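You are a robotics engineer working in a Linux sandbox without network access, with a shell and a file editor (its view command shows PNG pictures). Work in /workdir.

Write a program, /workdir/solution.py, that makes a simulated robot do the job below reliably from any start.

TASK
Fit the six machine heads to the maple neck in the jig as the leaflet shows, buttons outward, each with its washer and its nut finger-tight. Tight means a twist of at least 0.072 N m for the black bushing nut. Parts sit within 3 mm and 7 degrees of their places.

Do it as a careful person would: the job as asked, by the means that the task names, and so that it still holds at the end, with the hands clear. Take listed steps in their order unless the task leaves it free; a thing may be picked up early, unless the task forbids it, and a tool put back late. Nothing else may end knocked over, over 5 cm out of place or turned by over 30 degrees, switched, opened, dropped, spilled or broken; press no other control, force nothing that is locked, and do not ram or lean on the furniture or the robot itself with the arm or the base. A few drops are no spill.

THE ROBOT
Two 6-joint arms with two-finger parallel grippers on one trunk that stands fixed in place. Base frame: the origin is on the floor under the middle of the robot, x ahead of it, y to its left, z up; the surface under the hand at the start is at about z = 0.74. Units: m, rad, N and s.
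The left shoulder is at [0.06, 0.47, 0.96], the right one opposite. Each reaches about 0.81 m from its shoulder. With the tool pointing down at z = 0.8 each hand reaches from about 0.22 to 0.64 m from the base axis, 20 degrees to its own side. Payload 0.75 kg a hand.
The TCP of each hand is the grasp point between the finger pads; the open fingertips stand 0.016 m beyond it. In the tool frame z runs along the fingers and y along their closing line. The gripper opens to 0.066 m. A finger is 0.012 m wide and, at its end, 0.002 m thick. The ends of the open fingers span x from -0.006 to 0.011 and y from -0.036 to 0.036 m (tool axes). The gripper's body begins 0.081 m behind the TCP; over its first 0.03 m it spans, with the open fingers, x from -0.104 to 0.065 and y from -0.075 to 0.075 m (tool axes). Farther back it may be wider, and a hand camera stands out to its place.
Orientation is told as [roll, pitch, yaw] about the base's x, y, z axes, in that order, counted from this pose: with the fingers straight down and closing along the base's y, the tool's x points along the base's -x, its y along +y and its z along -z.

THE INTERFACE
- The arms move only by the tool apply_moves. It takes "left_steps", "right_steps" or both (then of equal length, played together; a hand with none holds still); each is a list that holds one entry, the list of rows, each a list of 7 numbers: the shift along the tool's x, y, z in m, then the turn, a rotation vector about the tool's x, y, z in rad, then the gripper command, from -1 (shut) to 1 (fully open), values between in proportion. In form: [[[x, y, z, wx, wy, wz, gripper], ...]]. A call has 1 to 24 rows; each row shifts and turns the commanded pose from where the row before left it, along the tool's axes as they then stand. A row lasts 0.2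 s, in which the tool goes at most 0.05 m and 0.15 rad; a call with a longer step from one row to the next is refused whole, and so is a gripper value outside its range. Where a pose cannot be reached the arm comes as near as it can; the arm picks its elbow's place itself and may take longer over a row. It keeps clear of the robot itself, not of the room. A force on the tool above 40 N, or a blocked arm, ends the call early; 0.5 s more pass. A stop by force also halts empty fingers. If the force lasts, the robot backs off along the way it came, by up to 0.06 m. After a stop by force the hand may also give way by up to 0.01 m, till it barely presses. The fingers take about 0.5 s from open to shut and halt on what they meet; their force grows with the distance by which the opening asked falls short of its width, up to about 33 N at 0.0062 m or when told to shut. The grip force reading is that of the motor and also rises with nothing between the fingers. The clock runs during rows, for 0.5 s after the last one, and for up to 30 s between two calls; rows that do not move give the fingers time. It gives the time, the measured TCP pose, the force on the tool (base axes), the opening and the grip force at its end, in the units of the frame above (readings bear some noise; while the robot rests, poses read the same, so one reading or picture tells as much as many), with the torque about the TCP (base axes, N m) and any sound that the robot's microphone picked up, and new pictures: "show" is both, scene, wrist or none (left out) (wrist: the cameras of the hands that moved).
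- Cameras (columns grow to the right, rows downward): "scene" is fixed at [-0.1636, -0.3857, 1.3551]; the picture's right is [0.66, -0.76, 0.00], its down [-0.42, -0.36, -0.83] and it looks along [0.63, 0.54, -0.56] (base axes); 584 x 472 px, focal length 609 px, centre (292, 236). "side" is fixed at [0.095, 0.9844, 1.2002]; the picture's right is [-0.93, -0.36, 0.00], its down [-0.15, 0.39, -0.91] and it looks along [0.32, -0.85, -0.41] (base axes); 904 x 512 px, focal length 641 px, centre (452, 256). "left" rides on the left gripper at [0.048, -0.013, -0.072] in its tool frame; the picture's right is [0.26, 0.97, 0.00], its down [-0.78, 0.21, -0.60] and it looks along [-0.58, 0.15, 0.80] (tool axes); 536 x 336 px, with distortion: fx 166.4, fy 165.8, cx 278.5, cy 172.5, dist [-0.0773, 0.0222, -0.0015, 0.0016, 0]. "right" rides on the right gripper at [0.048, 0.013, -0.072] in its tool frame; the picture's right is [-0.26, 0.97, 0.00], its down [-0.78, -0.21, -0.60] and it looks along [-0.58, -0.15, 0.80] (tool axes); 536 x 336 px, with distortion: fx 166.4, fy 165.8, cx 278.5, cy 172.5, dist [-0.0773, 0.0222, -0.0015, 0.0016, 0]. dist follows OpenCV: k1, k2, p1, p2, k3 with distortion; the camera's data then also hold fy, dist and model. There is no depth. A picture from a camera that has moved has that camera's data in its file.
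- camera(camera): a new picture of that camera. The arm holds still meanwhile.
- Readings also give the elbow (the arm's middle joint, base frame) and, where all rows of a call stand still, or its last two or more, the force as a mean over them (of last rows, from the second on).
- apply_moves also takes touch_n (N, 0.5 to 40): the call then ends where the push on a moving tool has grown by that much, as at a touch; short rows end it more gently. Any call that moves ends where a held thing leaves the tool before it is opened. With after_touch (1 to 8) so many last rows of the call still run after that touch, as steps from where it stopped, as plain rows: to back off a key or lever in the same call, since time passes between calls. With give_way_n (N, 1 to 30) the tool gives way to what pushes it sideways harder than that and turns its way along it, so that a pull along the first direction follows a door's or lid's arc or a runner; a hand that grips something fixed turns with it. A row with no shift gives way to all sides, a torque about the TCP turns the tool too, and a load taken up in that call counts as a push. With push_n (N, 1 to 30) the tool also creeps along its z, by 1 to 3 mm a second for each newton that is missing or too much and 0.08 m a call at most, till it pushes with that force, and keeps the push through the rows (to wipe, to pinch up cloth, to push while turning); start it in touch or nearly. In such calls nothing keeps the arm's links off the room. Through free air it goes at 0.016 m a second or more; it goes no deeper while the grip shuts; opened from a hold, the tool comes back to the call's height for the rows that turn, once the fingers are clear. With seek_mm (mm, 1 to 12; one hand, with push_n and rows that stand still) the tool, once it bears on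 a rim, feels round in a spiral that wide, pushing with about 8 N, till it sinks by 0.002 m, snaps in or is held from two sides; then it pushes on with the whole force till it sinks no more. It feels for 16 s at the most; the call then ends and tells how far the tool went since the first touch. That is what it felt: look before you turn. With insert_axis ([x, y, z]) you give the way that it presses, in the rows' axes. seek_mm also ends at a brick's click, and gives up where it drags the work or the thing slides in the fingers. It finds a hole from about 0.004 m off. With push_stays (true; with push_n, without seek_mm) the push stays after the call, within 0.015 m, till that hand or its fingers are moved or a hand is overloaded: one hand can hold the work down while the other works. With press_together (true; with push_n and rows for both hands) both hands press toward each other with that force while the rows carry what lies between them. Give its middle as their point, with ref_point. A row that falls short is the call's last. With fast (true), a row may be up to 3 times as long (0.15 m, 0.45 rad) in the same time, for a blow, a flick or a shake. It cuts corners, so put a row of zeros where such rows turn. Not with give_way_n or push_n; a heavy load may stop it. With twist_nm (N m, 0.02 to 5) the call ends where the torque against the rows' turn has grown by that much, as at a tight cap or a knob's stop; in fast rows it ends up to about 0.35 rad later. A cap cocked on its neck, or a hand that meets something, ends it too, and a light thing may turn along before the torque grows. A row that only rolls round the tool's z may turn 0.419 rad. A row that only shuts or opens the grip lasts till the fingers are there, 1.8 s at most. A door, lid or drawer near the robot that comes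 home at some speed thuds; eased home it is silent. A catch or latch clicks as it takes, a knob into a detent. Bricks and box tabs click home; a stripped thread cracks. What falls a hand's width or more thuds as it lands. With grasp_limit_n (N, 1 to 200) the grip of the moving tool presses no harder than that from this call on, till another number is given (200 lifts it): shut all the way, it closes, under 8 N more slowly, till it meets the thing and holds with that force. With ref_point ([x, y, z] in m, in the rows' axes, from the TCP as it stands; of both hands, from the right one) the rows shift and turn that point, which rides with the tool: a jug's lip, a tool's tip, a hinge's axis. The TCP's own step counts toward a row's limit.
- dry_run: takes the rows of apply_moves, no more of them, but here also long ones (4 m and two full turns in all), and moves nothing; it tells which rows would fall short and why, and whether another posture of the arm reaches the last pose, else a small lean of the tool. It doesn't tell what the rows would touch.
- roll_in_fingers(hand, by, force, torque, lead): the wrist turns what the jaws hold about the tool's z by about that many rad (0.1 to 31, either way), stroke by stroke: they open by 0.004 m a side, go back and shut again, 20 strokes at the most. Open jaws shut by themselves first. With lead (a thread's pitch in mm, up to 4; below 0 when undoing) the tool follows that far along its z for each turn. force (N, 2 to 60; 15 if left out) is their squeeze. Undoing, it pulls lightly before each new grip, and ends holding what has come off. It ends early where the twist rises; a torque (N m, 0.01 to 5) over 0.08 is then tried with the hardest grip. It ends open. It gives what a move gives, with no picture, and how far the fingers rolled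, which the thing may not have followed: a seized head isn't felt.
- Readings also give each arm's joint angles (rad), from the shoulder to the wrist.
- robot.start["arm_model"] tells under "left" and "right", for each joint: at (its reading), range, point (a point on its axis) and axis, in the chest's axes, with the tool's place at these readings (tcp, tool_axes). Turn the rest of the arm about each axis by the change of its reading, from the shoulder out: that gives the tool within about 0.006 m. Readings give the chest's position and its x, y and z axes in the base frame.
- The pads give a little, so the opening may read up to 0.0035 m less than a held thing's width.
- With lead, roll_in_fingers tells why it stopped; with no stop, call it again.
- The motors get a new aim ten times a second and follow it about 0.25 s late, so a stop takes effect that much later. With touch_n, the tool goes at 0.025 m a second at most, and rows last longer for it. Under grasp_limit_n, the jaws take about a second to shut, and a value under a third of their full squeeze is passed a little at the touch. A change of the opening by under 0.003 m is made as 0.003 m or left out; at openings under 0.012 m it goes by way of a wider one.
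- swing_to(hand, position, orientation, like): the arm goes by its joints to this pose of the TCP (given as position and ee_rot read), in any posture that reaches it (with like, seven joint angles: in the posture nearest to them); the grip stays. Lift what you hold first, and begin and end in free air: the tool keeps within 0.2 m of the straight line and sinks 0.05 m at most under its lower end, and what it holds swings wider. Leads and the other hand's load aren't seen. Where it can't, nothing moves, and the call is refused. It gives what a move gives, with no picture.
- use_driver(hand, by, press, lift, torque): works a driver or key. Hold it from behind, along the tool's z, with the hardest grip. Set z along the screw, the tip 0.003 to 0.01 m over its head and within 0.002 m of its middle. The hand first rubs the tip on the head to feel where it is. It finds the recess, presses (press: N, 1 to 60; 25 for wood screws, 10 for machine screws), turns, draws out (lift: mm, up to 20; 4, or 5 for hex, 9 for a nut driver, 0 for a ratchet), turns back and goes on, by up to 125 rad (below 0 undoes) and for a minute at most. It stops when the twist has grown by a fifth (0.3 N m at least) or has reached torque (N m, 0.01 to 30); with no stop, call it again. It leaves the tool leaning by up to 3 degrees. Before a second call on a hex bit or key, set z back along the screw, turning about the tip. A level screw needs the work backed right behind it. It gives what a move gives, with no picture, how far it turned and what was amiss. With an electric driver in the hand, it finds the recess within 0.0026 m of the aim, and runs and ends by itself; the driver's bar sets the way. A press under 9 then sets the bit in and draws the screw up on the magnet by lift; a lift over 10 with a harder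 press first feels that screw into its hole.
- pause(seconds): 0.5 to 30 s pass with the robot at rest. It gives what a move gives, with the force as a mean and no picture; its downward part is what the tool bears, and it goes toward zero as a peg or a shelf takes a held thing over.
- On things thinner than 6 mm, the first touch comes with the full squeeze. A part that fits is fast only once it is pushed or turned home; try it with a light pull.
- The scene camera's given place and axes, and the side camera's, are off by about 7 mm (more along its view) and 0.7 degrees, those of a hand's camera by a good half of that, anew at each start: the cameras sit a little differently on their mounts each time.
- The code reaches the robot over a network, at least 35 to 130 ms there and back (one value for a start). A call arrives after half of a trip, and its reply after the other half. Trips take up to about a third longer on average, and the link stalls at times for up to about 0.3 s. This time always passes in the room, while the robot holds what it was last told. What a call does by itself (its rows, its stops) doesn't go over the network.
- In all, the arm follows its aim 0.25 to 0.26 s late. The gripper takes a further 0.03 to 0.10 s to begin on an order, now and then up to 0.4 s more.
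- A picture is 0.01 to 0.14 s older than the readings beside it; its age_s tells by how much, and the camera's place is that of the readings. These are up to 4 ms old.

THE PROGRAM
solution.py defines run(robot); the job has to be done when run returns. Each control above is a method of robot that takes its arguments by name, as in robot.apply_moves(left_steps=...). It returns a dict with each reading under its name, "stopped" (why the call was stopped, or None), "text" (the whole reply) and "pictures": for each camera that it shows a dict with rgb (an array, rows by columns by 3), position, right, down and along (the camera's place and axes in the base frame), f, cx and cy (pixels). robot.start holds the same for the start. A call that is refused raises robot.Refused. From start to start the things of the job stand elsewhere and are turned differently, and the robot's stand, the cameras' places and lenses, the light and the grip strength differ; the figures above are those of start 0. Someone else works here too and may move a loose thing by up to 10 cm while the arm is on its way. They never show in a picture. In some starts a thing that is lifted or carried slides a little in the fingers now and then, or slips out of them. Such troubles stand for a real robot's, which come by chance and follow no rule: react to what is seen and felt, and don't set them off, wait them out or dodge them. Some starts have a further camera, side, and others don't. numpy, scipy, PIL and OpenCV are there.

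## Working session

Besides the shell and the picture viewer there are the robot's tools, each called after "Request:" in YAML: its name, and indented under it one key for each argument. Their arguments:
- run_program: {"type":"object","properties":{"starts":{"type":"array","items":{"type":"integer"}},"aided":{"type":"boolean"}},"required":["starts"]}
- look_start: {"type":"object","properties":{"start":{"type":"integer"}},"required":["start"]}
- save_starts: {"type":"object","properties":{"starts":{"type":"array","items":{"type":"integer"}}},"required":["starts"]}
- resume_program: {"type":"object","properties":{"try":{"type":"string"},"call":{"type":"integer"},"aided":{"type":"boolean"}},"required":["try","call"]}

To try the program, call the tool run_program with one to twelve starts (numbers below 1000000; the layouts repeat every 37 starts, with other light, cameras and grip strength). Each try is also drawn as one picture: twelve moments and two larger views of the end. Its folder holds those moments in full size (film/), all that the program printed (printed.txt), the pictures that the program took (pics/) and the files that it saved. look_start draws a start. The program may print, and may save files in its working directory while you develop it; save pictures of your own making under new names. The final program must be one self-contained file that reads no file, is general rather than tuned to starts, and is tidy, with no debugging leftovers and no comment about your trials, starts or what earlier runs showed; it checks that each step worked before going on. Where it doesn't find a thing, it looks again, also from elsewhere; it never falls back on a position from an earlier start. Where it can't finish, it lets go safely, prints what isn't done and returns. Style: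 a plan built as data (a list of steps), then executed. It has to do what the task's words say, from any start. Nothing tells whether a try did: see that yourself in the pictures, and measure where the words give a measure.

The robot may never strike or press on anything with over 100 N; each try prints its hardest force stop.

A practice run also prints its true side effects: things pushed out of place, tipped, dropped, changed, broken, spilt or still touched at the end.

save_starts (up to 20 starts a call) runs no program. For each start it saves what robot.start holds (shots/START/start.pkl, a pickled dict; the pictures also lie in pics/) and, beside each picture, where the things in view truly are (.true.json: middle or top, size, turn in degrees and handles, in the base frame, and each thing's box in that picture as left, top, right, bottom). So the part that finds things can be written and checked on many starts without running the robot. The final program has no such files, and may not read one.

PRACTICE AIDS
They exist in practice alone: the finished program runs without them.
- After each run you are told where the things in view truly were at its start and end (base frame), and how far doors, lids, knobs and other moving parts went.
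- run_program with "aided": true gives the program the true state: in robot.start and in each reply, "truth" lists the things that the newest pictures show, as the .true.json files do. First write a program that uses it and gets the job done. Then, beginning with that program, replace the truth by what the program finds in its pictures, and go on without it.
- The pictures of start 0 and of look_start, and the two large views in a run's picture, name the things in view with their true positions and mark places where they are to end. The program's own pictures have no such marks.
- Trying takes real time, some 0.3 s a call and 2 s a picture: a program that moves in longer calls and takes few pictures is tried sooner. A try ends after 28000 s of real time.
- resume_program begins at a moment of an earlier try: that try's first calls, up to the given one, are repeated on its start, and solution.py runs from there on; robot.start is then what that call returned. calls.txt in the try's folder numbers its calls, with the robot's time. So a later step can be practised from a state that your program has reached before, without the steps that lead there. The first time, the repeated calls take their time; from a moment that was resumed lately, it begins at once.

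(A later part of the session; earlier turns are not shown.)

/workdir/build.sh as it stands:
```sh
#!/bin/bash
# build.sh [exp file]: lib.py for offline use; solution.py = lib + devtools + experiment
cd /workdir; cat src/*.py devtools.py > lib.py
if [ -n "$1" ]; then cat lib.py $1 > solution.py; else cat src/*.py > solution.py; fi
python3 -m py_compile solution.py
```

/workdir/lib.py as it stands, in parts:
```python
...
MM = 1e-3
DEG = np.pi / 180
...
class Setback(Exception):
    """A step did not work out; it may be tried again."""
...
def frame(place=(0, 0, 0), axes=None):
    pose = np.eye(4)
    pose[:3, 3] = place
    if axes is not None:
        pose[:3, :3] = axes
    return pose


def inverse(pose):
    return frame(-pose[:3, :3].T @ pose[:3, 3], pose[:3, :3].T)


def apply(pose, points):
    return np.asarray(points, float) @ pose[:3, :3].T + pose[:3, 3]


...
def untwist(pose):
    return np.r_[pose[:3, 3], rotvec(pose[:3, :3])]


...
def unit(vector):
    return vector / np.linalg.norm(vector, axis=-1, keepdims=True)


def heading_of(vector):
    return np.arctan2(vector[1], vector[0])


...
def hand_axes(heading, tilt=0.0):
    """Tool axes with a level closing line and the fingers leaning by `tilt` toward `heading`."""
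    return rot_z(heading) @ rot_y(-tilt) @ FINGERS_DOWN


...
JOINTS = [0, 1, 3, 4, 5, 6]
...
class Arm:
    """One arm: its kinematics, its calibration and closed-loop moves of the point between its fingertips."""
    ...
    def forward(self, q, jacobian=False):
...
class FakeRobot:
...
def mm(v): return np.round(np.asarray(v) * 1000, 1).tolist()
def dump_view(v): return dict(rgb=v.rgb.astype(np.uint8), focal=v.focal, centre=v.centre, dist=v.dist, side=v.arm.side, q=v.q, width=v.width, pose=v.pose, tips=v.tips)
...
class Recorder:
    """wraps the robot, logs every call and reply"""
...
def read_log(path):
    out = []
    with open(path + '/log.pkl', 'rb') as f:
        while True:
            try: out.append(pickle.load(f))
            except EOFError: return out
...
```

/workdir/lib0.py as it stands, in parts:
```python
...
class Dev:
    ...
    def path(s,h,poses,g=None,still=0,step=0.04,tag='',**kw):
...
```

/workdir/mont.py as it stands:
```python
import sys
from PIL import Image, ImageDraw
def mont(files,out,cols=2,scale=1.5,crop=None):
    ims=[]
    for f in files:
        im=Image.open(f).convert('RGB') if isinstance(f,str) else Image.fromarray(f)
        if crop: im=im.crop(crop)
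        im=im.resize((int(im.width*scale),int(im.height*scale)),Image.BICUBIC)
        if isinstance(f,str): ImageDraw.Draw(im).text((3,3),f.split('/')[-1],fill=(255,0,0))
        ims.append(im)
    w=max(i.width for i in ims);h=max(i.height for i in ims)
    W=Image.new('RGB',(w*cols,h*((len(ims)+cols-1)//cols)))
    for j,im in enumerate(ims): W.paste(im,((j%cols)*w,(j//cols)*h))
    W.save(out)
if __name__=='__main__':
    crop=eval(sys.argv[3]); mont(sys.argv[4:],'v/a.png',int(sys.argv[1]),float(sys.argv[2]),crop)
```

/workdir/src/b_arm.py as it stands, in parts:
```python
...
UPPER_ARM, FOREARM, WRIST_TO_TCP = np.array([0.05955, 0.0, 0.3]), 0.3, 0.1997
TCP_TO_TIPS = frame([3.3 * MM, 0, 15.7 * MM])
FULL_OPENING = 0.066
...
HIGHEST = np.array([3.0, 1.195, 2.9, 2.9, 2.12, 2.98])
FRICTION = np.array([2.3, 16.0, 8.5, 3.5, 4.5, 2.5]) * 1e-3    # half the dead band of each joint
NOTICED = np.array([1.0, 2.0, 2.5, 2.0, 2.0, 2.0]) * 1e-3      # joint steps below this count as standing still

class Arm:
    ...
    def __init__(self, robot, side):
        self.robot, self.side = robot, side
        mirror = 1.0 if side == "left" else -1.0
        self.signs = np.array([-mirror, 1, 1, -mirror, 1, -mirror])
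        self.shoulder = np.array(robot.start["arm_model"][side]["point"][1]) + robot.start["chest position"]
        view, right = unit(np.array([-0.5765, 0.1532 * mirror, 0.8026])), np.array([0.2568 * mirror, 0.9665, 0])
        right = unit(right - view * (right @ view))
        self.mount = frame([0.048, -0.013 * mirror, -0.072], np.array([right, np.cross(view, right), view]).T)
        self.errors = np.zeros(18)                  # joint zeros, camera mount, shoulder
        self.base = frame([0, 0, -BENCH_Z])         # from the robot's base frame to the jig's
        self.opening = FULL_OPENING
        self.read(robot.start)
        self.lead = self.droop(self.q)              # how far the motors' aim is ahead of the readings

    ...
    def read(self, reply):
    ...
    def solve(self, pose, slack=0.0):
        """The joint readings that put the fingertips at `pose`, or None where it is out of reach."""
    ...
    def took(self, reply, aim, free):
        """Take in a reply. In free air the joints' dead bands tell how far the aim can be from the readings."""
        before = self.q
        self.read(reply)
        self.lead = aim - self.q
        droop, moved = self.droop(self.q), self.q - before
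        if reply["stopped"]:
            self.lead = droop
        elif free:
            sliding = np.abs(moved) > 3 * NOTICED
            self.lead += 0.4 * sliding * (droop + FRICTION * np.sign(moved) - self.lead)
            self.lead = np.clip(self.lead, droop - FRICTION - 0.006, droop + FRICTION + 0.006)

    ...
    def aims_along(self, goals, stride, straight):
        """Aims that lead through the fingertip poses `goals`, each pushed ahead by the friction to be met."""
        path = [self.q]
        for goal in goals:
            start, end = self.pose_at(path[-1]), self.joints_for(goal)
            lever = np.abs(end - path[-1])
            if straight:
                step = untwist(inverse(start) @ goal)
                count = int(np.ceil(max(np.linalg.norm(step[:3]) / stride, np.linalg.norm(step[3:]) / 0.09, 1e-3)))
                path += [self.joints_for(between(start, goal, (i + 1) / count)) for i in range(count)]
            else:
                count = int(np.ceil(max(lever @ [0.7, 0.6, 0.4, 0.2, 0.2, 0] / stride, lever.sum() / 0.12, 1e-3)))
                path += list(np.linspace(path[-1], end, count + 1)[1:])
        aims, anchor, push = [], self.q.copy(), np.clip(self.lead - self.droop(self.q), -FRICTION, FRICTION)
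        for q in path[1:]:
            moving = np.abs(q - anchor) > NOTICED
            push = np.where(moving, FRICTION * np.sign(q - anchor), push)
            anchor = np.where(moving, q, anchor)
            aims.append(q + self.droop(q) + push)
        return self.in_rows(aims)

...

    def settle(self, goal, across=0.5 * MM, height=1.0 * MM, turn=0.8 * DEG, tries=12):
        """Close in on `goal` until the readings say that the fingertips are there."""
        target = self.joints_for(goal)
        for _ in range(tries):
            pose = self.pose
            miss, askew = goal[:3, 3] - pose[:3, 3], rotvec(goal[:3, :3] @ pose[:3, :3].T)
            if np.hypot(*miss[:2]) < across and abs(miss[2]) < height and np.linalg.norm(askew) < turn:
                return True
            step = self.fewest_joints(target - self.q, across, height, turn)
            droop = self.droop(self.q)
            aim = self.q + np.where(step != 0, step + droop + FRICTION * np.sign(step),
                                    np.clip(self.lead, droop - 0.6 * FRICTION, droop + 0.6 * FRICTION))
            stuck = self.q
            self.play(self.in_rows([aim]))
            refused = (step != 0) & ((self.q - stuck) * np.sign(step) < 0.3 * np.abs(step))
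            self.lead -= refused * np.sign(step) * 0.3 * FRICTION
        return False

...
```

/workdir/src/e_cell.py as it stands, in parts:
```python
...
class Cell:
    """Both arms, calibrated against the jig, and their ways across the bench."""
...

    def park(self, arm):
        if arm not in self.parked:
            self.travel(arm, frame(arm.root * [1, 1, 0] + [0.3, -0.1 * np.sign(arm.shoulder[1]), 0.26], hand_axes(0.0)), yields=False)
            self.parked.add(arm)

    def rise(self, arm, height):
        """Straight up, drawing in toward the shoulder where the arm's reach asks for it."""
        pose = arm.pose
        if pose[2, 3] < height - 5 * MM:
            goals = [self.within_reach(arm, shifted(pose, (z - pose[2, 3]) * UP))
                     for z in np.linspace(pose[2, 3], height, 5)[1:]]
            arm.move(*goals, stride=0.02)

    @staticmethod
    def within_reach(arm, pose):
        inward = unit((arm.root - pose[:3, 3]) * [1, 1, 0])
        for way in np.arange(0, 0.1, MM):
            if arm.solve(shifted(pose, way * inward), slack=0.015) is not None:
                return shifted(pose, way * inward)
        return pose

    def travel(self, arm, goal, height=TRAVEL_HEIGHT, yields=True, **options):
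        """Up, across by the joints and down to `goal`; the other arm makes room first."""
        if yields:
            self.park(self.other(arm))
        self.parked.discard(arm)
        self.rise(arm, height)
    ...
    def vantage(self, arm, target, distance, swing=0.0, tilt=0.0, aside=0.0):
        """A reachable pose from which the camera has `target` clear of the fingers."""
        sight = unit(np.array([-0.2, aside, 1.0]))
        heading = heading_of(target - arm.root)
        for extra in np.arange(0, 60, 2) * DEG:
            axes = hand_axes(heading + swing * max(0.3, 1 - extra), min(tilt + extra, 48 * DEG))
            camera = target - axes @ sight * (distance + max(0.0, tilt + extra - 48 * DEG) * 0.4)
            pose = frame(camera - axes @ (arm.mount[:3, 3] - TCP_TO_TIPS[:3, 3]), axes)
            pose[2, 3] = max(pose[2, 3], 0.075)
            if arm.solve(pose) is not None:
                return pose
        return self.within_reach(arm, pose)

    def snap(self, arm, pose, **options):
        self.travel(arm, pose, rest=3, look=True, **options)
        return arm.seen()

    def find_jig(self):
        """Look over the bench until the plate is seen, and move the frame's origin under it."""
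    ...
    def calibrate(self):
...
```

```bash
cd /workdir && cat > t4.py <<'EOF'
from lib import *
O=pickle.load(open('runs/008_start0/id.pkl','rb'))
LG=read_log('runs/008_start0');a=Arm(FakeRobot(LG[0][2]),'left')
f=lambda v:' '.join(f'{x*1e3:5.1f}' for x in v)
OL=[o for o in O if o[1]=='left'];R=[r for n,k,r in LG if n=='apply_moves']
for o,r in zip(OL,R):
  t,_,c,q,_=o
  if t[0] in (3,7): print(f'{t[1]:4s}',f(c-q),'|',f(untwist(inverse(a.forward(q))@a.forward(c))),'| raw',f(np.array(r['left_joint angles'])[JOINTS]-q))
print(R[-1]['text'][:900])
EOF
python3 t4.py
```

```text
go    -1.2   0.4  -0.9  -1.1 -11.6   4.9 |  -2.6   0.6  -0.0  -1.7 -12.1  -4.7 | raw  -0.6  -0.1  -0.4  -0.3  -0.1  -0.5
pre   -3.2 -15.6 -13.3   3.1 -14.5  -4.9 | -13.1   2.7  -5.8  -6.3 -42.9  -0.7 | raw   0.4   0.9   1.2  -0.1   1.0  -0.2
up     0.5   3.9  -0.7  15.4  -6.0 -11.8 |  -0.7  -1.2   1.0   5.3  -2.9  -2.3 | raw   1.0  -0.5  -0.2   0.2   0.5  -0.2
u      1.2   6.2  -2.8  -9.4  -7.9   8.8 |  -1.5   0.3   1.4  -2.7  -4.3   1.0 | raw  -0.2  -0.2  -1.2  -0.5  -0.4  -0.6
u      3.2   6.3  -1.7  -9.3  -6.1  10.9 |  -0.6  -0.5   1.6  -1.5  -1.4   0.5 | raw  -0.2   0.8  -0.2  -0.5  -0.6  -0.5
u      2.0   5.7  -2.7   1.8  -2.9  -1.0 |  -0.6  -0.8   1.3   1.6   0.1   1.0 | raw  -0.4   0.2  -0.1  -0.4   0.6  -0.4
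u     -0.4   3.6  -1.4  10.7  -7.6 -11.0 |  -1.4  -0.6   0.8   3.3  -5.5   0.7 | raw   0.1  -0.9  -0.9  -0.5   0.9  -0.4
u     -1.4   3.2  -4.0  12.5  -3.5 -14.5 |  -1.9  -0.4   0.4   3.5  -4.3   1.6 | raw   1.1   0.7   0.6  -0.7  -0.0  -0.9
u     -0.7   4.5  -2.4  20.2  -4.1 -20.7 |  -1.0  -1.1   1.0   6.5  -2.0   1.1 | raw  -0.1   0.1   0.2   0.0   0.3  -0.0
down  -5.1 -22.8  -9.1   7.3 -11.7  -7.6 | -12.1   2.5  -7.5  -4.6 -43.2  -3.4 | raw  -0.5  -0.2   0.5   0.1   0.8   0.1
d     -3.5 -22.1  -9.9   4.4  -9.4  -0.1 | -12.0   2.2  -7.4  -4.6 -41.2  -6.8 | raw  -0.9   0.4  -0.4   0.2   0.0   0.5
d     -2.4 -19.7  -8.1  -0.0 -11.9  -0.6 | -11.1   1.9  -6.5  -4.9 -39.3  -1.3 | raw  -0.8  -0.2   0.5  -0.2   0.6   0.0
d     -1.8 -18.3  -9.4  -3.9 -14.2   2.4 | -11.8   2.0  -6.3  -5.9 -41.5  -0.0 | raw  -0.2  -0.7  -0.8  -0.1   0.3  -0.0
d      0.5 -18.5 -10.1 -16.3  -8.0  18.6 | -11.0   1.8  -6.3  -7.7 -36.1  -2.7 | raw   1.1   0.1   0.5  -0.4   0.4  -0.8
d      0.3 -18.8  -7.9 -21.7 -11.7  22.7 | -10.7   2.2  -6.3  -9.7 -37.7  -1.7 | raw  -1.1   1.7  -0.3   0.1  -0.2   0.3
d      0.7 -18.4  -8.3 -14.8 -15.1  22.6 | -11.5   1.8  -6.2  -7.9 -41.3  -8.1 | raw  -0.7   0.1  -0.7   0.1   0.3   0.3
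go     0.4 -10.2  -9.3   1.1  -5.1   3.4 |  -4.1  -0.2  -8.8  -0.1 -24.7  -3.1 | raw  -0.1  -0.6   0.3  -0.2   0.4  -0.4
pre    1.9 -47.1   3.2  -4.3 -16.3   2.0 |  -8.0   1.4 -26.9  -9.3 -59.7  -1.4 | raw   0.4  -0.4  -0.2   0.4   0.2   0.3
up     0.8   2.3 -22.8   4.4  11.7   0.4 |  -2.5  -1.4  -5.5   4.3  -8.8   0.6 | raw   0.4  -0.0  -0.2   0.1   0.3   0.6
u      2.3  -1.7 -22.2   3.9  10.3   2.2 |  -3.0  -2.2  -7.6   3.8 -13.6   0.5 | raw  -0.2   0.9   0.4  -0.4  -0.2   0.4
u      3.8  -7.1 -13.7   3.7   2.4   2.9 |  -3.0  -3.1  -8.1   3.6 -18.4   1.3 | raw  -0.6   0.6  -0.1  -0.6  -0.1  -0.9
u      2.9  -8.2 -11.6   4.0  -4.1   1.9 |  -3.8  -2.7  -8.1   3.9 -23.8   1.4 | raw   0.5  -0.5  -0.0  -0.3   0.4  -0.9
u      2.9  -7.6  -9.9   5.4   1.4   2.0 |  -2.4  -2.9  -7.3   5.4 -16.0   1.2 | raw  -0.5  -0.9  -0.3   0.0   0.9  -0.8
u      2.5  -7.4 -12.3   1.3  -3.0   1.3 |  -3.7  -1.9  -7.9   1.2 -22.6   1.8 | raw   1.0   1.3   0.2  -0.0  -0.5  -0.5
u      2.2  -6.7 -17.5   3.3   6.3   1.3 |  -2.9  -2.2  -9.0   3.3 -17.8   1.6 | raw   0.8   0.0   0.1  -0.0  -0.2  -0.5
down  -2.3 -34.4 -15.4  -0.4   3.0  -7.2 |  -6.4   2.3 -24.7  -3.9 -46.6   4.1 | raw   0.3   0.3   0.2   0.3   0.5   0.0
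d     -3.6 -34.3  -6.9  -2.4  -8.2  -4.8 |  -6.6   3.4 -22.1  -6.4 -49.0   0.7 | raw   1.0  -0.6  -0.3   0.3   0.3  -0.6
d     -3.0 -32.2 -19.9  -3.2   5.5  -3.3 |  -6.8   3.4 -24.8  -7.0 -46.2  -0.3 | raw  -0.4  -0.6  -0.3  -0.5  -0.0  -0.1
d     -1.3 -32.7 -14.9  -5.5  -3.5  -1.4 |  -7.4   2.9 -23.7  -9.4 -50.6  -0.3 | raw   0.3  -0.1  -0.3  -0.8  -0.0  -0.2
d     -2.9 -35.1 -13.6  -1.7  -1.2  -3.7 |  -7.0   3.2 -24.6  -6.1 -49.5  -0.3 | raw   0.6  -0.4   1.0  -0.0   1.3  -0.5
d     -2.2 -35.7   0.5  -3.6 -10.8  -1.8 |  -5.8   3.0 -20.8  -7.6 -45.5  -0.8 | raw  -0.6   1.0   1.0   0.1   0.7   0.4
d     -2.6 -38.3  -2.4  -0.3  -5.9  -0.6 |  -5.9   2.8 -23.2  -4.6 -46.3  -3.2 | raw  -0.1   0.3   0.2   0.4   0.6  -0.4
t: 250.3
left_position: [0.4771, 0.6732, 0.9523]
left_ee_rot: [0.043, -0.206, 0.349]
left_ft_force: [4.0, 2.4, -2.2]
left_torque: [-0.02, 0.22, -0.01]
left_gripper_width: 0.0659
left_grasp_force: 0.2
left_joint angles: [-0.443, 0.262, 0.0, 1.602, -0.028, 1.068, -0.08]
left_elbow: [0.182, 0.528, 1.234]
right_position: [0.4701, -0.6732, 0.9516]
right_ee_rot: [-0.136, -0.169, -0.304]
right_ft_force: [0.7, 0.4, -4.8]
right_torque: [-0.04, -0.18, -0.03]
right_gripper_width: 0.0659
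right_grasp_force: 0.0
right_joint angles: [-0.408, 0.26, 0.0, 1.609, -0.133, 1.096, -0.045]
right_elbow: [0.1839, -0.5238, 1.235]
left joints allow a turn about the tool's z of: [2.967, -3.142]
right joints allow a turn about the tool's z of: [2.967, -2.967]
chest position: [-0.0, 0.0, 0.96]
chest axes: [[1.0, 0.0, 0.0], [0.0, 1.0, 0.0], [0.0, 0.0, 1.0]]
```

```bash
cd /workdir
cat > t5.py <<'EOF'
import json,glob,numpy as np
J=np.load('v/jigs.npy');print(J.shape)
for i in range(37):
    T={}
    for f in glob.glob(f'shots/{i}/pics/*.true.json'):
        d=json.load(open(f));d=d['things'] if isinstance(d,dict) else d
        for t in d:T[(t['name'],tuple(t['centre']))]=t
    n=[t for t in T.values() if 'maple guitar' in t['name']][0];x,y,_=n['centre']
    best=None
    for roll in np.arange(0,50):
        for p in np.arange(0,41,5):
            r,pp=np.radians([roll,p]);w=np.array([x-.06-.216*np.sin(r),.47-y-.216*np.cos(r)*np.sin(pp)])
            if np.hypot(*w)<.598 and best is None:best=(roll,p)
    H=[t['centre'] for t in T.values() if 'head' in t['name'] and 'black' in t['name']]
    j=J[i][-3:] if False else J[i]
    print(i,np.round(j,3).tolist(),'neck',x,y,n['yaw'],'roll,pitch',*best)
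EOF
python3 t5.py; python3 mont.py 6 0.5 None $(for i in 1 3 5 7 9 11 13 15 17 19 21 23 25 27 29 31 33 36; do echo shots/$i/pics/000_right.png; done)
```

```text
(37, 2)
0 [0.453, -0.036] neck 0.592 0.18 -90.0 roll,pitch 0 5
1 [0.429, -0.006] neck 0.6 0.222 -91.0 roll,pitch 0 0
2 [0.465, -0.005] neck 0.598 0.178 -89.0 roll,pitch 0 10
3 [0.46, -0.049] neck 0.575 0.27 -91.0 roll,pitch 0 0
4 [0.5, -0.106] neck 0.635 0.08 -90.0 roll,pitch 9 40
5 [0.525, -0.079] neck 0.636 0.128 -91.0 roll,pitch 4 40
6 [0.516, -0.106] neck 0.651 0.089 -90.0 roll,pitch 13 40
7 [0.609, -0.041] neck 0.734 0.256 -89.0 roll,pitch 23 40
8 [0.456, -0.045] neck 0.589 0.118 -88.0 roll,pitch 0 20
9 [0.556, 0.081] neck 0.684 0.269 -90.0 roll,pitch 8 40
10 [0.411, 0.002] neck 0.531 0.169 -92.0 roll,pitch 0 0
11 [0.502, -0.055] neck 0.655 0.177 -89.0 roll,pitch 5 40
12 [0.493, -0.075] neck 0.637 0.219 -86.0 roll,pitch 0 30
13 [0.455, -0.056] neck 0.597 0.258 -88.0 roll,pitch 0 0
14 [0.465, -0.096] neck 0.588 0.143 -89.0 roll,pitch 0 15
15 [0.415, -0.102] neck 0.551 0.174 -90.0 roll,pitch 0 0
16 [0.464, 0.004] neck 0.592 0.256 -89.0 roll,pitch 0 0
17 [0.574, -0.047] neck 0.671 0.176 -88.0 roll,pitch 10 40
18 [0.484, -0.06] neck 0.589 0.158 -86.0 roll,pitch 0 10
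19 [0.493, -0.097] neck 0.642 0.138 -92.0 roll,pitch 5 40
20 [0.41, -0.013] neck 0.534 0.248 -87.0 roll,pitch 0 0
21 [0.454, -0.089] neck 0.606 0.23 -90.0 roll,pitch 0 0
22 [0.508, 0.0] neck 0.622 0.248 -91.0 roll,pitch 0 5
23 [0.575, -0.105] neck 0.689 0.128 -89.0 roll,pitch 19 40
24 [0.404, -0.088] neck 0.538 0.158 -92.0 roll,pitch 0 0
25 [0.532, -0.323] neck 0.684 0.216 -91.0 roll,pitch 11 35
26 [0.458, -0.033] neck 0.561 0.003 -88.0 roll,pitch 1 40
27 [0.477, -0.325] neck 0.693 0.229 -89.0 roll,pitch 12 40
28 [0.47, -0.095] neck 0.6 0.116 -91.0 roll,pitch 0 30
29 [0.456, 0.01] neck 0.589 0.222 -92.0 roll,pitch 0 0
30 [0.461, -0.105] neck 0.57 0.095 -88.0 roll,pitch 0 20
31 [0.522, 0.011] neck 0.626 0.265 -88.0 roll,pitch 0 5
32 [0.455, 0.056] neck 0.573 0.335 -87.0 roll,pitch 0 0
33 [0.502, -0.019] neck 0.637 0.102 -87.0 roll,pitch 7 40
34 [0.461, 0.065] neck 0.589 0.311 -88.0 roll,pitch 0 0
35 [0.478, -0.135] neck 0.597 0.044 -89.0 roll,pitch 4 40
36 [0.557, 0.011] neck 0.685 0.206 -90.0 roll,pitch 11 40
```

View /workdir/v/a.png

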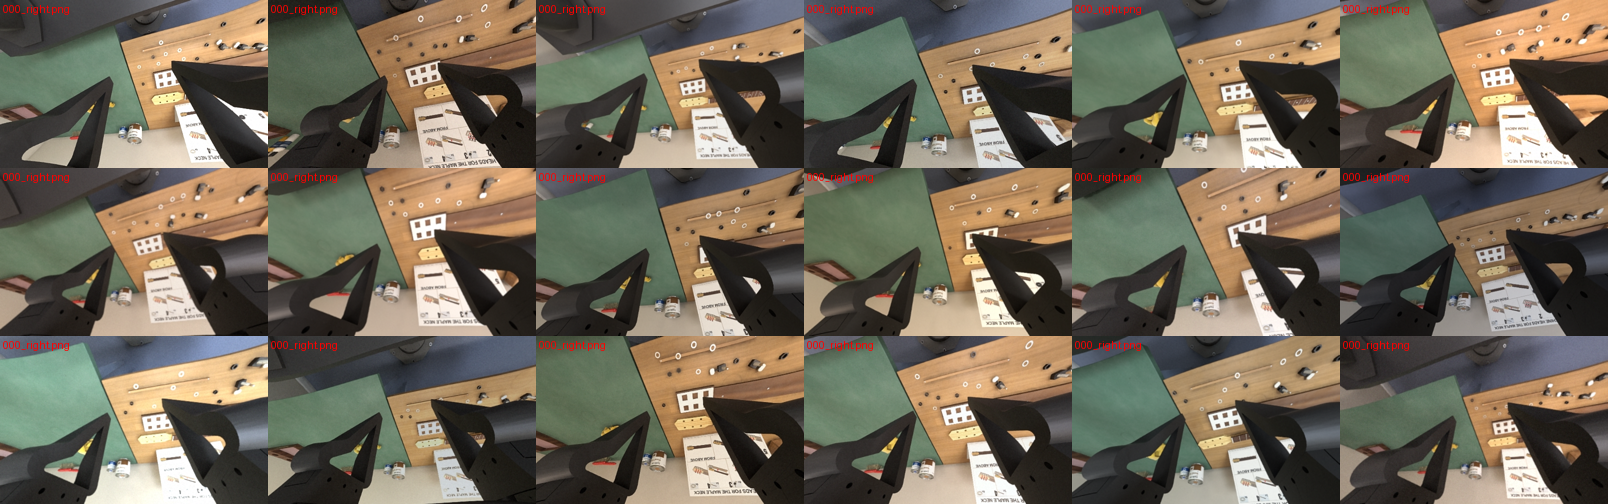

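```bash
cd /workdir && python3 - <<'EOF'
from mont import mont
import numpy as np,cv2
from PIL import Image
ims=[]
for f in ['006_start0/pics/068_right','006_start0/pics/081_right','007_start0/pics/021_left','007_start0/pics/038_left','007_start0/pics/109_left','007_start0/pics/172_left']:
    im=np.array(Image.open(f'runs/{f}.png').convert('RGB'));a=im.astype(np.float32)[:220,130:430]
    ch=(a[...,0]-a[...,2])/(a[...,0]+a[...,2]+20)
    g=np.clip(100+ch*450,0,255).astype(np.uint8)
    ims+=[a.astype(np.uint8),np.dstack([g]*3)]
mont(ims,'v/a.png',4,1.35)
EOF
```

```text
(no output)
```

View /workdir/v/a.png

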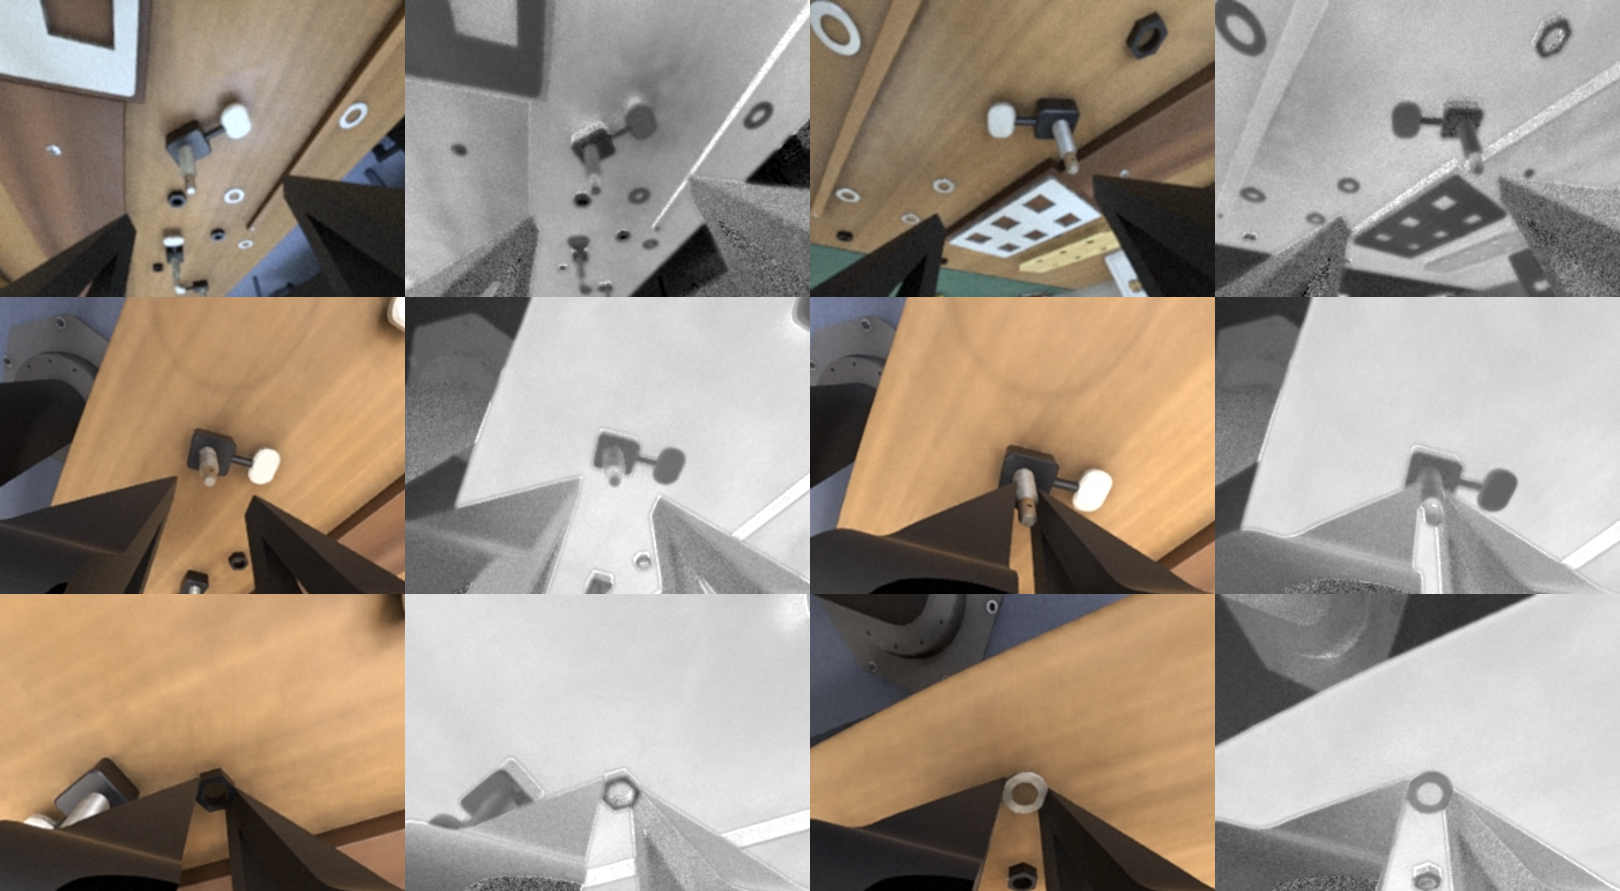

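```bash
cd /workdir && python3 - <<'EOF'
s=open('src/b_arm.py').read()
s=s.replace('''FRICTION = np.array([2.3, 16.0, 8.5, 3.5, 4.5, 2.5]) * 1e-3    # half the dead band of each joint
''','')
s=s.replace('''        self.lead = self.droop(self.q)              # how far''','''        self.lead = self.play_of(self.q)[0]         # how far''')
s=s.replace('''    @staticmethod
    def droop(q):
        """The lead with which a joint rests in the middle of its dead band."""
        return np.array([0, -18.0 * np.sin(q[1] + 0.2), 6.0, 0, -4.0, 0]) * 1e-3
''','''    @staticmethod
    def dead_band(q):
        """The middle and the half width of the range of leads in which friction holds each joint still."""
        reach = abs(0.306 * np.sin(q[1] + 0.196) + FOREARM * np.sin(q[1] + q[2]))
        return np.array([0, -44 * reach, -6, 0, -4, 0]) * 1e-3, np.array([2.4, 2.5 + 25 * reach, 5.5, 2.6, 3.5, 2.4]) * 1e-3
''').replace('play_of','dead_band')
s=s.replace('''        droop, moved = self.droop(self.q), self.q - before''','''        (droop, friction), moved = self.dead_band(self.q), self.q - before''')
s=s.replace('''(droop + FRICTION * np.sign(moved) - self.lead)
            self.lead = np.clip(self.lead, droop - FRICTION - 0.006, droop + FRICTION + 0.006)''','''(droop + friction * np.sign(moved) - self.lead)
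            self.lead = np.clip(self.lead, droop - friction - 0.008, droop + friction + 0.008)''')
s=s.replace('''        aims, anchor, push = [], self.q.copy(), np.clip(self.lead - self.droop(self.q), -FRICTION, FRICTION)
        for q in path[1:]:
            moving = np.abs(q - anchor) > NOTICED
            push = np.where(moving, FRICTION * np.sign(q - anchor), push)
            anchor = np.where(moving, q, anchor)
            aims.append(q + self.droop(q) + push)''','''        droop, friction = self.dead_band(self.q)
        aims, anchor, push = [], self.q.copy(), np.clip((self.lead - droop) / friction, -1, 1)
        for q in path[1:]:
            moving, (droop, friction) = np.abs(q - anchor) > NOTICED, self.dead_band(q)
            push, anchor = np.where(moving, np.sign(q - anchor), push), np.where(moving, q, anchor)
            aims.append(q + droop + push * friction)''')
s=s.replace('''            droop = self.droop(self.q)
            aim = self.q + np.where(step != 0, step + droop + FRICTION * np.sign(step),
                                    np.clip(self.lead, droop - 0.6 * FRICTION, droop + 0.6 * FRICTION))''','''            droop, friction = self.dead_band(self.q)
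            aim = self.q + np.where(step != 0, step + droop + friction * np.sign(step),
                                    np.clip(self.lead, droop - 0.5 * friction, droop + 0.5 * friction))''')
s=s.replace("np.sign(step) * 0.3 * FRICTION","np.sign(step) * 0.3 * friction")
s=s.replace("across=0.5 * MM, height=1.0 * MM, turn=0.8 * DEG, tries=12","across=0.6 * MM, height=2.0 * MM, turn=1.0 * DEG, tries=10")
open('src/b_arm.py','w').write(s)

s=open('src/e_cell.py').read()
old=s[s.index("        sight = unit("):s.index("    def snap(")]
new='''        sight = unit(np.array([-0.2, aside, 1.0]))
        heading = heading_of(target - arm.root)
        options = itertools.product(np.arange(tilt, 49 * DEG, 3 * DEG), (1.0, 0.75, 0.5, 0.25, 0.0), np.arange(0, 0.2, 0.015))
        for lean, share, back in sorted(options, key=lambda o: o[0] + abs(swing) * (1 - o[1]) + 8 * o[2]):
            axes = hand_axes(heading + swing * share, lean)
            camera = target - axes @ sight * (distance + back)
            pose = frame(camera - axes @ (arm.mount[:3, 3] - TCP_TO_TIPS[:3, 3]), axes)
            pose[2, 3] = max(pose[2, 3], 0.075)
            if arm.solve(pose) is not None:
                return pose
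        raise Setback(f"the {arm.side} camera cannot look at {np.round(target, 3)}")

'''
s=s.replace(old,new)
s=s.replace('''    def park(self, arm):''','''    def nearer(self, place):
        return min(self.arms, key=lambda arm: np.linalg.norm(place - arm.root))

    def park(self, arm):''')
open('src/e_cell.py','w').write(s)
EOF
grep -n FRICTION src/*.py; cat > exp.py <<'EOF'
def run(robot):
    robot=Recorder(robot);c=Cell(robot);c.find_jig();c.calibrate();L,R=c.arms
    V=[dump_view(s[0]) for s in c.sightings];n=len(V)
    near=apply(L.base,[.29,0,0])[0]
    spots=[(near,.64),(-.04,.6),(.04,.42),(near,.44),(near,.25),(.04,.22),(near,.07),(near,-.12),(.04,-.12)]
    for x,y in spots:
        P=np.array([x,y,0]);a=c.nearer(P);a.opening=FULL_OPENING
        V.append(dump_view(c.snap(a,c.vantage(a,P,.23),height=.1)))
    pickle.dump(dict(views=V,cal=[(a.errors,a.base) for a in c.arms]),open('survey.pkl','wb'))
    J=inverse(L.base);print('jig',mm(J[:3,3]),round(heading_of(J[:,0])/DEG,1),n)
EOF
./build.sh exp.py && echo ok
```

```text
ok
```

Request:
run_program:
  starts: [7,23,12,26,32,10]
  aided: true

```text
start 7: the program ran to its end; ended at 212 s after 50 calls; force stops 0; side effects: none; picture: runs/009_start7/film.png
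truly, at the start (base frame, m): maple guitar neck middle [0.734, 0.256, 0.753], turned -89.0 degrees; black machine head middle [0.565, 0.598, 0.763], turned -127.0 degrees; steel washer middle [0.531, 0.184, 0.741], turned 79.0 degrees; black machine head middle [0.486, 0.253, 0.763], turned -166.0 degrees; steel washer middle [0.49, 0.006, 0.741], turned 89.0 degrees; black machine head middle [0.506, 0.347, 0.763], turned -26.0 degrees; steel washer middle [0.486, 0.118, 0.741], turned 111.0 degrees; black machine head middle [0.423, 0.254, 0.763], turned -79.0 degrees; steel washer middle [0.488, -0.068, 0.741], turned 95.0 degrees; black machine head middle [0.441, 0.425, 0.763], turned 102.0 degrees; steel washer middle [0.43, -0.046, 0.741], turned 88.0 degrees; black machine head middle [0.5, 0.457, 0.763], turned -8.0 degrees; steel washer middle [0.49, -0.186, 0.741], turned 60.0 degrees; black bushing nut middle [0.516, -0.028, 0.743], turned 179.0 degrees; black bushing nut middle [0.452, 0.184, 0.743], turned -155.0 degrees; black bushing nut middle [0.531, 0.121, 0.743], turned -150.0 degrees
truly, at the end (base frame, m): maple guitar neck middle [0.734, 0.256, 0.753], turned -89.0 degrees; black machine head middle [0.565, 0.598, 0.763], turned -127.0 degrees; steel washer middle [0.531, 0.184, 0.741], turned 79.0 degrees; black machine head middle [0.486, 0.253, 0.763], turned -166.0 degrees; steel washer middle [0.49, 0.006, 0.741], turned 89.0 degrees; black machine head middle [0.506, 0.347, 0.763], turned -26.0 degrees; steel washer middle [0.486, 0.118, 0.741], turned 111.0 degrees; black machine head middle [0.423, 0.254, 0.763], turned -79.0 degrees; steel washer middle [0.488, -0.068, 0.741], turned 95.0 degrees; black machine head middle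 [0.441, 0.425, 0.763], turned 102.0 degrees; steel washer middle [0.43, -0.046, 0.741], turned 88.0 degrees; black machine head middle [0.5, 0.457, 0.763], turned -8.0 degrees; steel washer middle [0.49, -0.186, 0.741], turned 60.0 degrees; black bushing nut middle [0.516, -0.028, 0.743], turned 179.0 degrees; black bushing nut middle [0.452, 0.184, 0.743], turned -155.0 degrees; black bushing nut middle [0.531, 0.121, 0.743], turned -150.0 degrees
jig [613.5, -44.4, 740.2] -0.0 16

start 23: the program ran to its end; ended at 220 s after 49 calls; force stops 0; side effects: none; picture: runs/009_start23/film.png
truly, at the start (base frame, m): maple guitar neck middle [0.689, 0.128, 0.753], turned -89.0 degrees; black machine head middle [0.461, 0.344, 0.763], turned 12.0 degrees; steel washer middle [0.408, 0.163, 0.741], turned 83.0 degrees; black machine head middle [0.441, 0.546, 0.763], turned -73.0 degrees; steel washer middle [0.48, -0.066, 0.741], turned 79.0 degrees; black machine head middle [0.394, 0.387, 0.763], turned 117.0 degrees; steel washer middle [0.414, 0.046, 0.741], turned 93.0 degrees; black machine head middle [0.451, 0.261, 0.763], turned -23.0 degrees; steel washer middle [0.467, -0.131, 0.741], turned 66.0 degrees; black machine head middle [0.363, 0.325, 0.763], turned 140.0 degrees; steel washer middle [0.491, -0.172, 0.741], turned 109.0 degrees; black machine head middle [0.449, 0.18, 0.763], turned -169.0 degrees; steel washer middle [0.467, -0.221, 0.741], turned 72.0 degrees; black bushing nut middle [0.457, 0.1, 0.743], turned 77.0 degrees; black bushing nut middle [0.448, -0.183, 0.743], turned 1.0 degrees; black bushing nut middle [0.454, 0.011, 0.743], turned 128.0 degrees
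truly, at the end (base frame, m): maple guitar neck middle [0.689, 0.128, 0.753], turned -89.0 degrees; black machine head middle [0.461, 0.344, 0.763], turned 12.0 degrees; steel washer middle [0.408, 0.163, 0.741], turned 83.0 degrees; black machine head middle [0.441, 0.546, 0.763], turned -73.0 degrees; steel washer middle [0.48, -0.066, 0.741], turned 79.0 degrees; black machine head middle [0.394, 0.387, 0.763], turned 117.0 degrees; steel washer middle [0.414, 0.046, 0.741], turned 93.0 degrees; black machine head middle [0.451, 0.261, 0.763], turned -23.0 degrees; steel washer middle [0.467, -0.131, 0.741], turned 66.0 degrees; black machine head middle [0.363, 0.325, 0.763], turned 140.0 degrees; steel washer middle [0.491, -0.172, 0.741], turned 109.0 degrees; black machine head middle [0.449, 0.18, 0.763], turned -169.0 degrees; steel washer middle [0.467, -0.221, 0.741], turned 72.0 degrees; black bushing nut middle [0.457, 0.1, 0.743], turned 77.0 degrees; black bushing nut middle [0.448, -0.183, 0.743], turned 1.0 degrees; black bushing nut middle [0.454, 0.011, 0.743], turned 128.0 degrees
jig [569.5, -92.1, 740.0] 0.6 16

start 12: the program ran to its end; ended at 237 s after 55 calls; force stops 0; side effects: none; picture: runs/009_start12/film.png
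truly, at the start (base frame, m): maple guitar neck middle [0.637, 0.219, 0.753], turned -86.0 degrees; black machine head middle [0.388, 0.482, 0.763], turned -94.0 degrees; steel washer middle [0.323, 0.146, 0.741], turned 82.0 degrees; black machine head middle [0.405, 0.29, 0.763], turned -25.0 degrees; steel washer middle [0.345, 0.101, 0.741], turned 96.0 degrees; black machine head middle [0.431, 0.148, 0.763], turned 159.0 degrees; steel washer middle [0.346, -0.041, 0.749], turned 91.0 degrees; black machine head middle [0.437, 0.216, 0.763], turned -58.0 degrees; steel washer middle [0.418, -0.123, 0.741], turned 93.0 degrees; black machine head middle [0.402, 0.063, 0.763], turned -162.0 degrees; steel washer middle [0.428, -0.163, 0.741], turned 118.0 degrees; black machine head middle [0.362, 0.379, 0.763], turned 37.0 degrees; steel washer middle [0.464, -0.241, 0.741], turned 119.0 degrees; black bushing nut middle [0.395, -0.054, 0.743], turned 23.0 degrees; black bushing nut middle [0.338, -0.236, 0.743], turned -1.0 degrees; black bushing nut middle [0.352, 0.294, 0.743], turned 173.0 degrees
truly, at the end (base frame, m): maple guitar neck middle [0.637, 0.219, 0.753], turned -86.0 degrees; black machine head middle [0.388, 0.482, 0.763], turned -94.0 degrees; steel washer middle [0.323, 0.146, 0.741], turned 82.0 degrees; black machine head middle [0.405, 0.29, 0.763], turned -25.0 degrees; steel washer middle [0.345, 0.101, 0.741], turned 96.0 degrees; black machine head middle [0.431, 0.148, 0.763], turned 159.0 degrees; steel washer middle [0.346, -0.041, 0.749], turned 91.0 degrees; black machine head middle [0.437, 0.216, 0.763], turned -58.0 degrees; steel washer middle [0.418, -0.123, 0.741], turned 93.0 degrees; black machine head middle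 [0.402, 0.063, 0.763], turned -162.0 degrees; steel washer middle [0.428, -0.163, 0.741], turned 118.0 degrees; black machine head middle [0.362, 0.379, 0.763], turned 37.0 degrees; steel washer middle [0.464, -0.241, 0.741], turned 119.0 degrees; black bushing nut middle [0.395, -0.054, 0.743], turned 23.0 degrees; black bushing nut middle [0.338, -0.236, 0.743], turned -1.0 degrees; black bushing nut middle [0.352, 0.294, 0.743], turned 173.0 degrees
jig [512.7, -96.7, 740.5] 0.0 16

start 26: the program ran to its end; ended at 224 s after 53 calls; force stops 0; side effects: none; picture: runs/009_start26/film.png
truly, at the start (base frame, m): maple guitar neck middle [0.561, 0.003, 0.753], turned -88.0 degrees; black machine head middle [0.28, 0.505, 0.763], turned -150.0 degrees; steel washer middle [0.357, 0.034, 0.741], turned 97.0 degrees; black machine head middle [0.308, 0.383, 0.763], turned 144.0 degrees; steel washer middle [0.336, 0.09, 0.741], turned 67.0 degrees; black machine head middle [0.352, 0.276, 0.763], turned 123.0 degrees; steel washer middle [0.267, 0.075, 0.741], turned 85.0 degrees; black machine head middle [0.393, 0.1, 0.763], turned 53.0 degrees; steel washer middle [0.336, -0.042, 0.741], turned 76.0 degrees; black machine head middle [0.357, 0.499, 0.763], turned 104.0 degrees; steel washer middle [0.404, -0.15, 0.741], turned 123.0 degrees; black machine head middle [0.373, 0.204, 0.763], turned 130.0 degrees; steel washer middle [0.312, -0.142, 0.741], turned 95.0 degrees; black bushing nut middle [0.376, -0.01, 0.743], turned 64.0 degrees; black bushing nut middle [0.349, -0.126, 0.743], turned 164.0 degrees; black bushing nut middle [0.358, 0.334, 0.743], turned 32.0 degrees
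truly, at the end (base frame, m): maple guitar neck middle [0.561, 0.003, 0.753], turned -88.0 degrees; black machine head middle [0.28, 0.505, 0.763], turned -150.0 degrees; steel washer middle [0.357, 0.034, 0.741], turned 97.0 degrees; black machine head middle [0.308, 0.383, 0.763], turned 144.0 degrees; steel washer middle [0.336, 0.09, 0.741], turned 67.0 degrees; black machine head middle [0.352, 0.276, 0.763], turned 123.0 degrees; steel washer middle [0.267, 0.075, 0.741], turned 85.0 degrees; black machine head middle [0.393, 0.1, 0.763], turned 53.0 degrees; steel washer middle [0.336, -0.042, 0.741], turned 76.0 degrees; black machine head middle [0.357, 0.499, 0.763], turned 104.0 degrees; steel washer middle [0.404, -0.15, 0.741], turned 123.0 degrees; black machine head middle [0.373, 0.204, 0.763], turned 130.0 degrees; steel washer middle [0.312, -0.142, 0.741], turned 95.0 degrees; black bushing nut middle [0.376, -0.01, 0.743], turned 64.0 degrees; black bushing nut middle [0.349, -0.126, 0.743], turned 164.0 degrees; black bushing nut middle [0.358, 0.334, 0.743], turned 32.0 degrees
jig [461.7, -42.8, 740.4] 0.5 16

start 32: the program ran to its end; ended at 246 s after 61 calls; force stops 0; side effects: none; picture: runs/009_start32/film.png
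truly, at the start (base frame, m): maple guitar neck middle [0.573, 0.335, 0.753], turned -87.0 degrees; black machine head middle [0.321, 0.501, 0.763], turned -161.0 degrees; steel washer middle [0.274, 0.279, 0.741], turned 97.0 degrees; black machine head middle [0.372, 0.263, 0.763], turned 94.0 degrees; steel washer middle [0.299, 0.176, 0.749], turned 87.0 degrees; black machine head middle [0.312, 0.59, 0.763], turned 149.0 degrees; steel washer middle [0.342, 0.099, 0.741], turned 92.0 degrees; black machine head middle [0.372, 0.626, 0.763], turned -1.0 degrees; steel washer middle [0.342, -0.006, 0.741], turned 95.0 degrees; black machine head middle [0.396, 0.435, 0.763], turned 28.0 degrees; steel washer middle [0.338, -0.045, 0.741], turned 65.0 degrees; black machine head middle [0.353, 0.154, 0.763], turned -107.0 degrees; steel washer middle [0.33, -0.09, 0.741], turned 92.0 degrees; black bushing nut middle [0.343, 0.316, 0.743], turned -163.0 degrees; black bushing nut middle [0.401, 0.34, 0.743], turned -43.0 degrees; black bushing nut middle [0.38, 0.074, 0.743], turned 31.0 degrees
truly, at the end (base frame, m): maple guitar neck middle [0.573, 0.335, 0.753], turned -87.0 degrees; black machine head middle [0.321, 0.501, 0.763], turned -161.0 degrees; steel washer middle [0.274, 0.279, 0.741], turned 97.0 degrees; black machine head middle [0.372, 0.263, 0.763], turned 94.0 degrees; steel washer middle [0.299, 0.176, 0.749], turned 87.0 degrees; black machine head middle [0.312, 0.59, 0.763], turned 149.0 degrees; steel washer middle [0.342, 0.099, 0.741], turned 92.0 degrees; black machine head middle [0.372, 0.626, 0.763], turned -1.0 degrees; steel washer middle [0.342, -0.006, 0.741], turned 95.0 degrees; black machine head middle [0.396,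 0.435, 0.763], turned 28.0 degrees; steel washer middle [0.338, -0.045, 0.741], turned 65.0 degrees; black machine head middle [0.353, 0.154, 0.763], turned -107.0 degrees; steel washer middle [0.33, -0.09, 0.741], turned 92.0 degrees; black bushing nut middle [0.343, 0.316, 0.743], turned -163.0 degrees; black bushing nut middle [0.401, 0.34, 0.743], turned -43.0 degrees; black bushing nut middle [0.38, 0.074, 0.743], turned 31.0 degrees
jig [467.3, 59.0, 740.9] 0.4 16

start 10: the program crashed; ended at 41 s after 11 calls; force stops 0; side effects: none; picture: runs/009_start10/film.png
truly, at the start (base frame, m): maple guitar neck middle [0.531, 0.169, 0.753], turned -92.0 degrees; black machine head middle [0.41, 0.657, 0.763], turned 135.0 degrees; steel washer middle [0.336, 0.159, 0.741], turned 121.0 degrees; black machine head middle [0.278, 0.317, 0.763], turned 167.0 degrees; steel washer middle [0.218, 0.137, 0.741], turned 84.0 degrees; black machine head middle [0.281, 0.23, 0.763], turned 174.0 degrees; steel washer middle [0.314, 0.018, 0.741], turned 105.0 degrees; black machine head middle [0.253, 0.5, 0.763], turned 29.0 degrees; steel washer middle [0.233, 0.016, 0.741], turned 87.0 degrees; black machine head middle [0.289, 0.147, 0.763], turned 170.0 degrees; steel washer middle [0.292, -0.032, 0.741], turned 68.0 degrees; black machine head middle [0.294, 0.429, 0.763], turned 152.0 degrees; steel washer middle [0.36, -0.112, 0.741], turned 111.0 degrees; black bushing nut middle [0.325, 0.199, 0.743], turned 15.0 degrees; black bushing nut middle [0.32, 0.3, 0.743], turned 32.0 degrees; black bushing nut middle [0.296, -0.086, 0.743], turned -34.0 degrees
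truly, at the end (base frame, m): maple guitar neck middle [0.531, 0.169, 0.753], turned -92.0 degrees; black machine head middle [0.41, 0.657, 0.763], turned 135.0 degrees; steel washer middle [0.336, 0.159, 0.741], turned 121.0 degrees; black machine head middle [0.278, 0.317, 0.763], turned 167.0 degrees; steel washer middle [0.218, 0.137, 0.741], turned 84.0 degrees; black machine head middle [0.281, 0.23, 0.763], turned 174.0 degrees; steel washer middle [0.314, 0.018, 0.741], turned 105.0 degrees; black machine head middle [0.253, 0.5, 0.763], turned 29.0 degrees; steel washer middle [0.233, 0.016, 0.741], turned 87.0 degrees; black machine head middle [0.289, 0.147, 0.763], turned 170.0 degrees; steel washer middle [0.292, -0.032, 0.741], turned 68.0 degrees; black machine head middle [0.294, 0.429, 0.763], turned 152.0 degrees; steel washer middle [0.36, -0.112, 0.741], turned 111.0 degrees; black bushing nut middle [0.325, 0.199, 0.743], turned 15.0 degrees; black bushing nut middle [0.32, 0.3, 0.743], turned 32.0 degrees; black bushing nut middle [0.296, -0.086, 0.743], turned -34.0 degrees
Traceback (most recent call last):
  File "solution.py", line 684, in run
    robot=Recorder(robot);c=Cell(robot);c.find_jig();c.calibrate();L,R=c.arms
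                                        ~~~~~~~~~~^^
  File "solution.py", line 615, in find_jig
    raise Setback("the jig's plate is not in sight")
<run_path>.Setback: the jig's plate is not in sight
```

```bash
ls /workdir/runs
```

```text
003_start0
004_start0
005_start0
006_start0
007_start0
008_start0
009_start10
009_start12
009_start23
009_start26
009_start32
009_start7
```

```bash
cd /workdir && python3 mont.py 4 0.75 None $(ls runs/009_start10/pics/0*_{right,left}.png | grep -v 000_ | head -3) $(ls runs/009_start7/pics/0*_{right,left}.png | sort | tail -9) && echo ok
```

```text
ok
```

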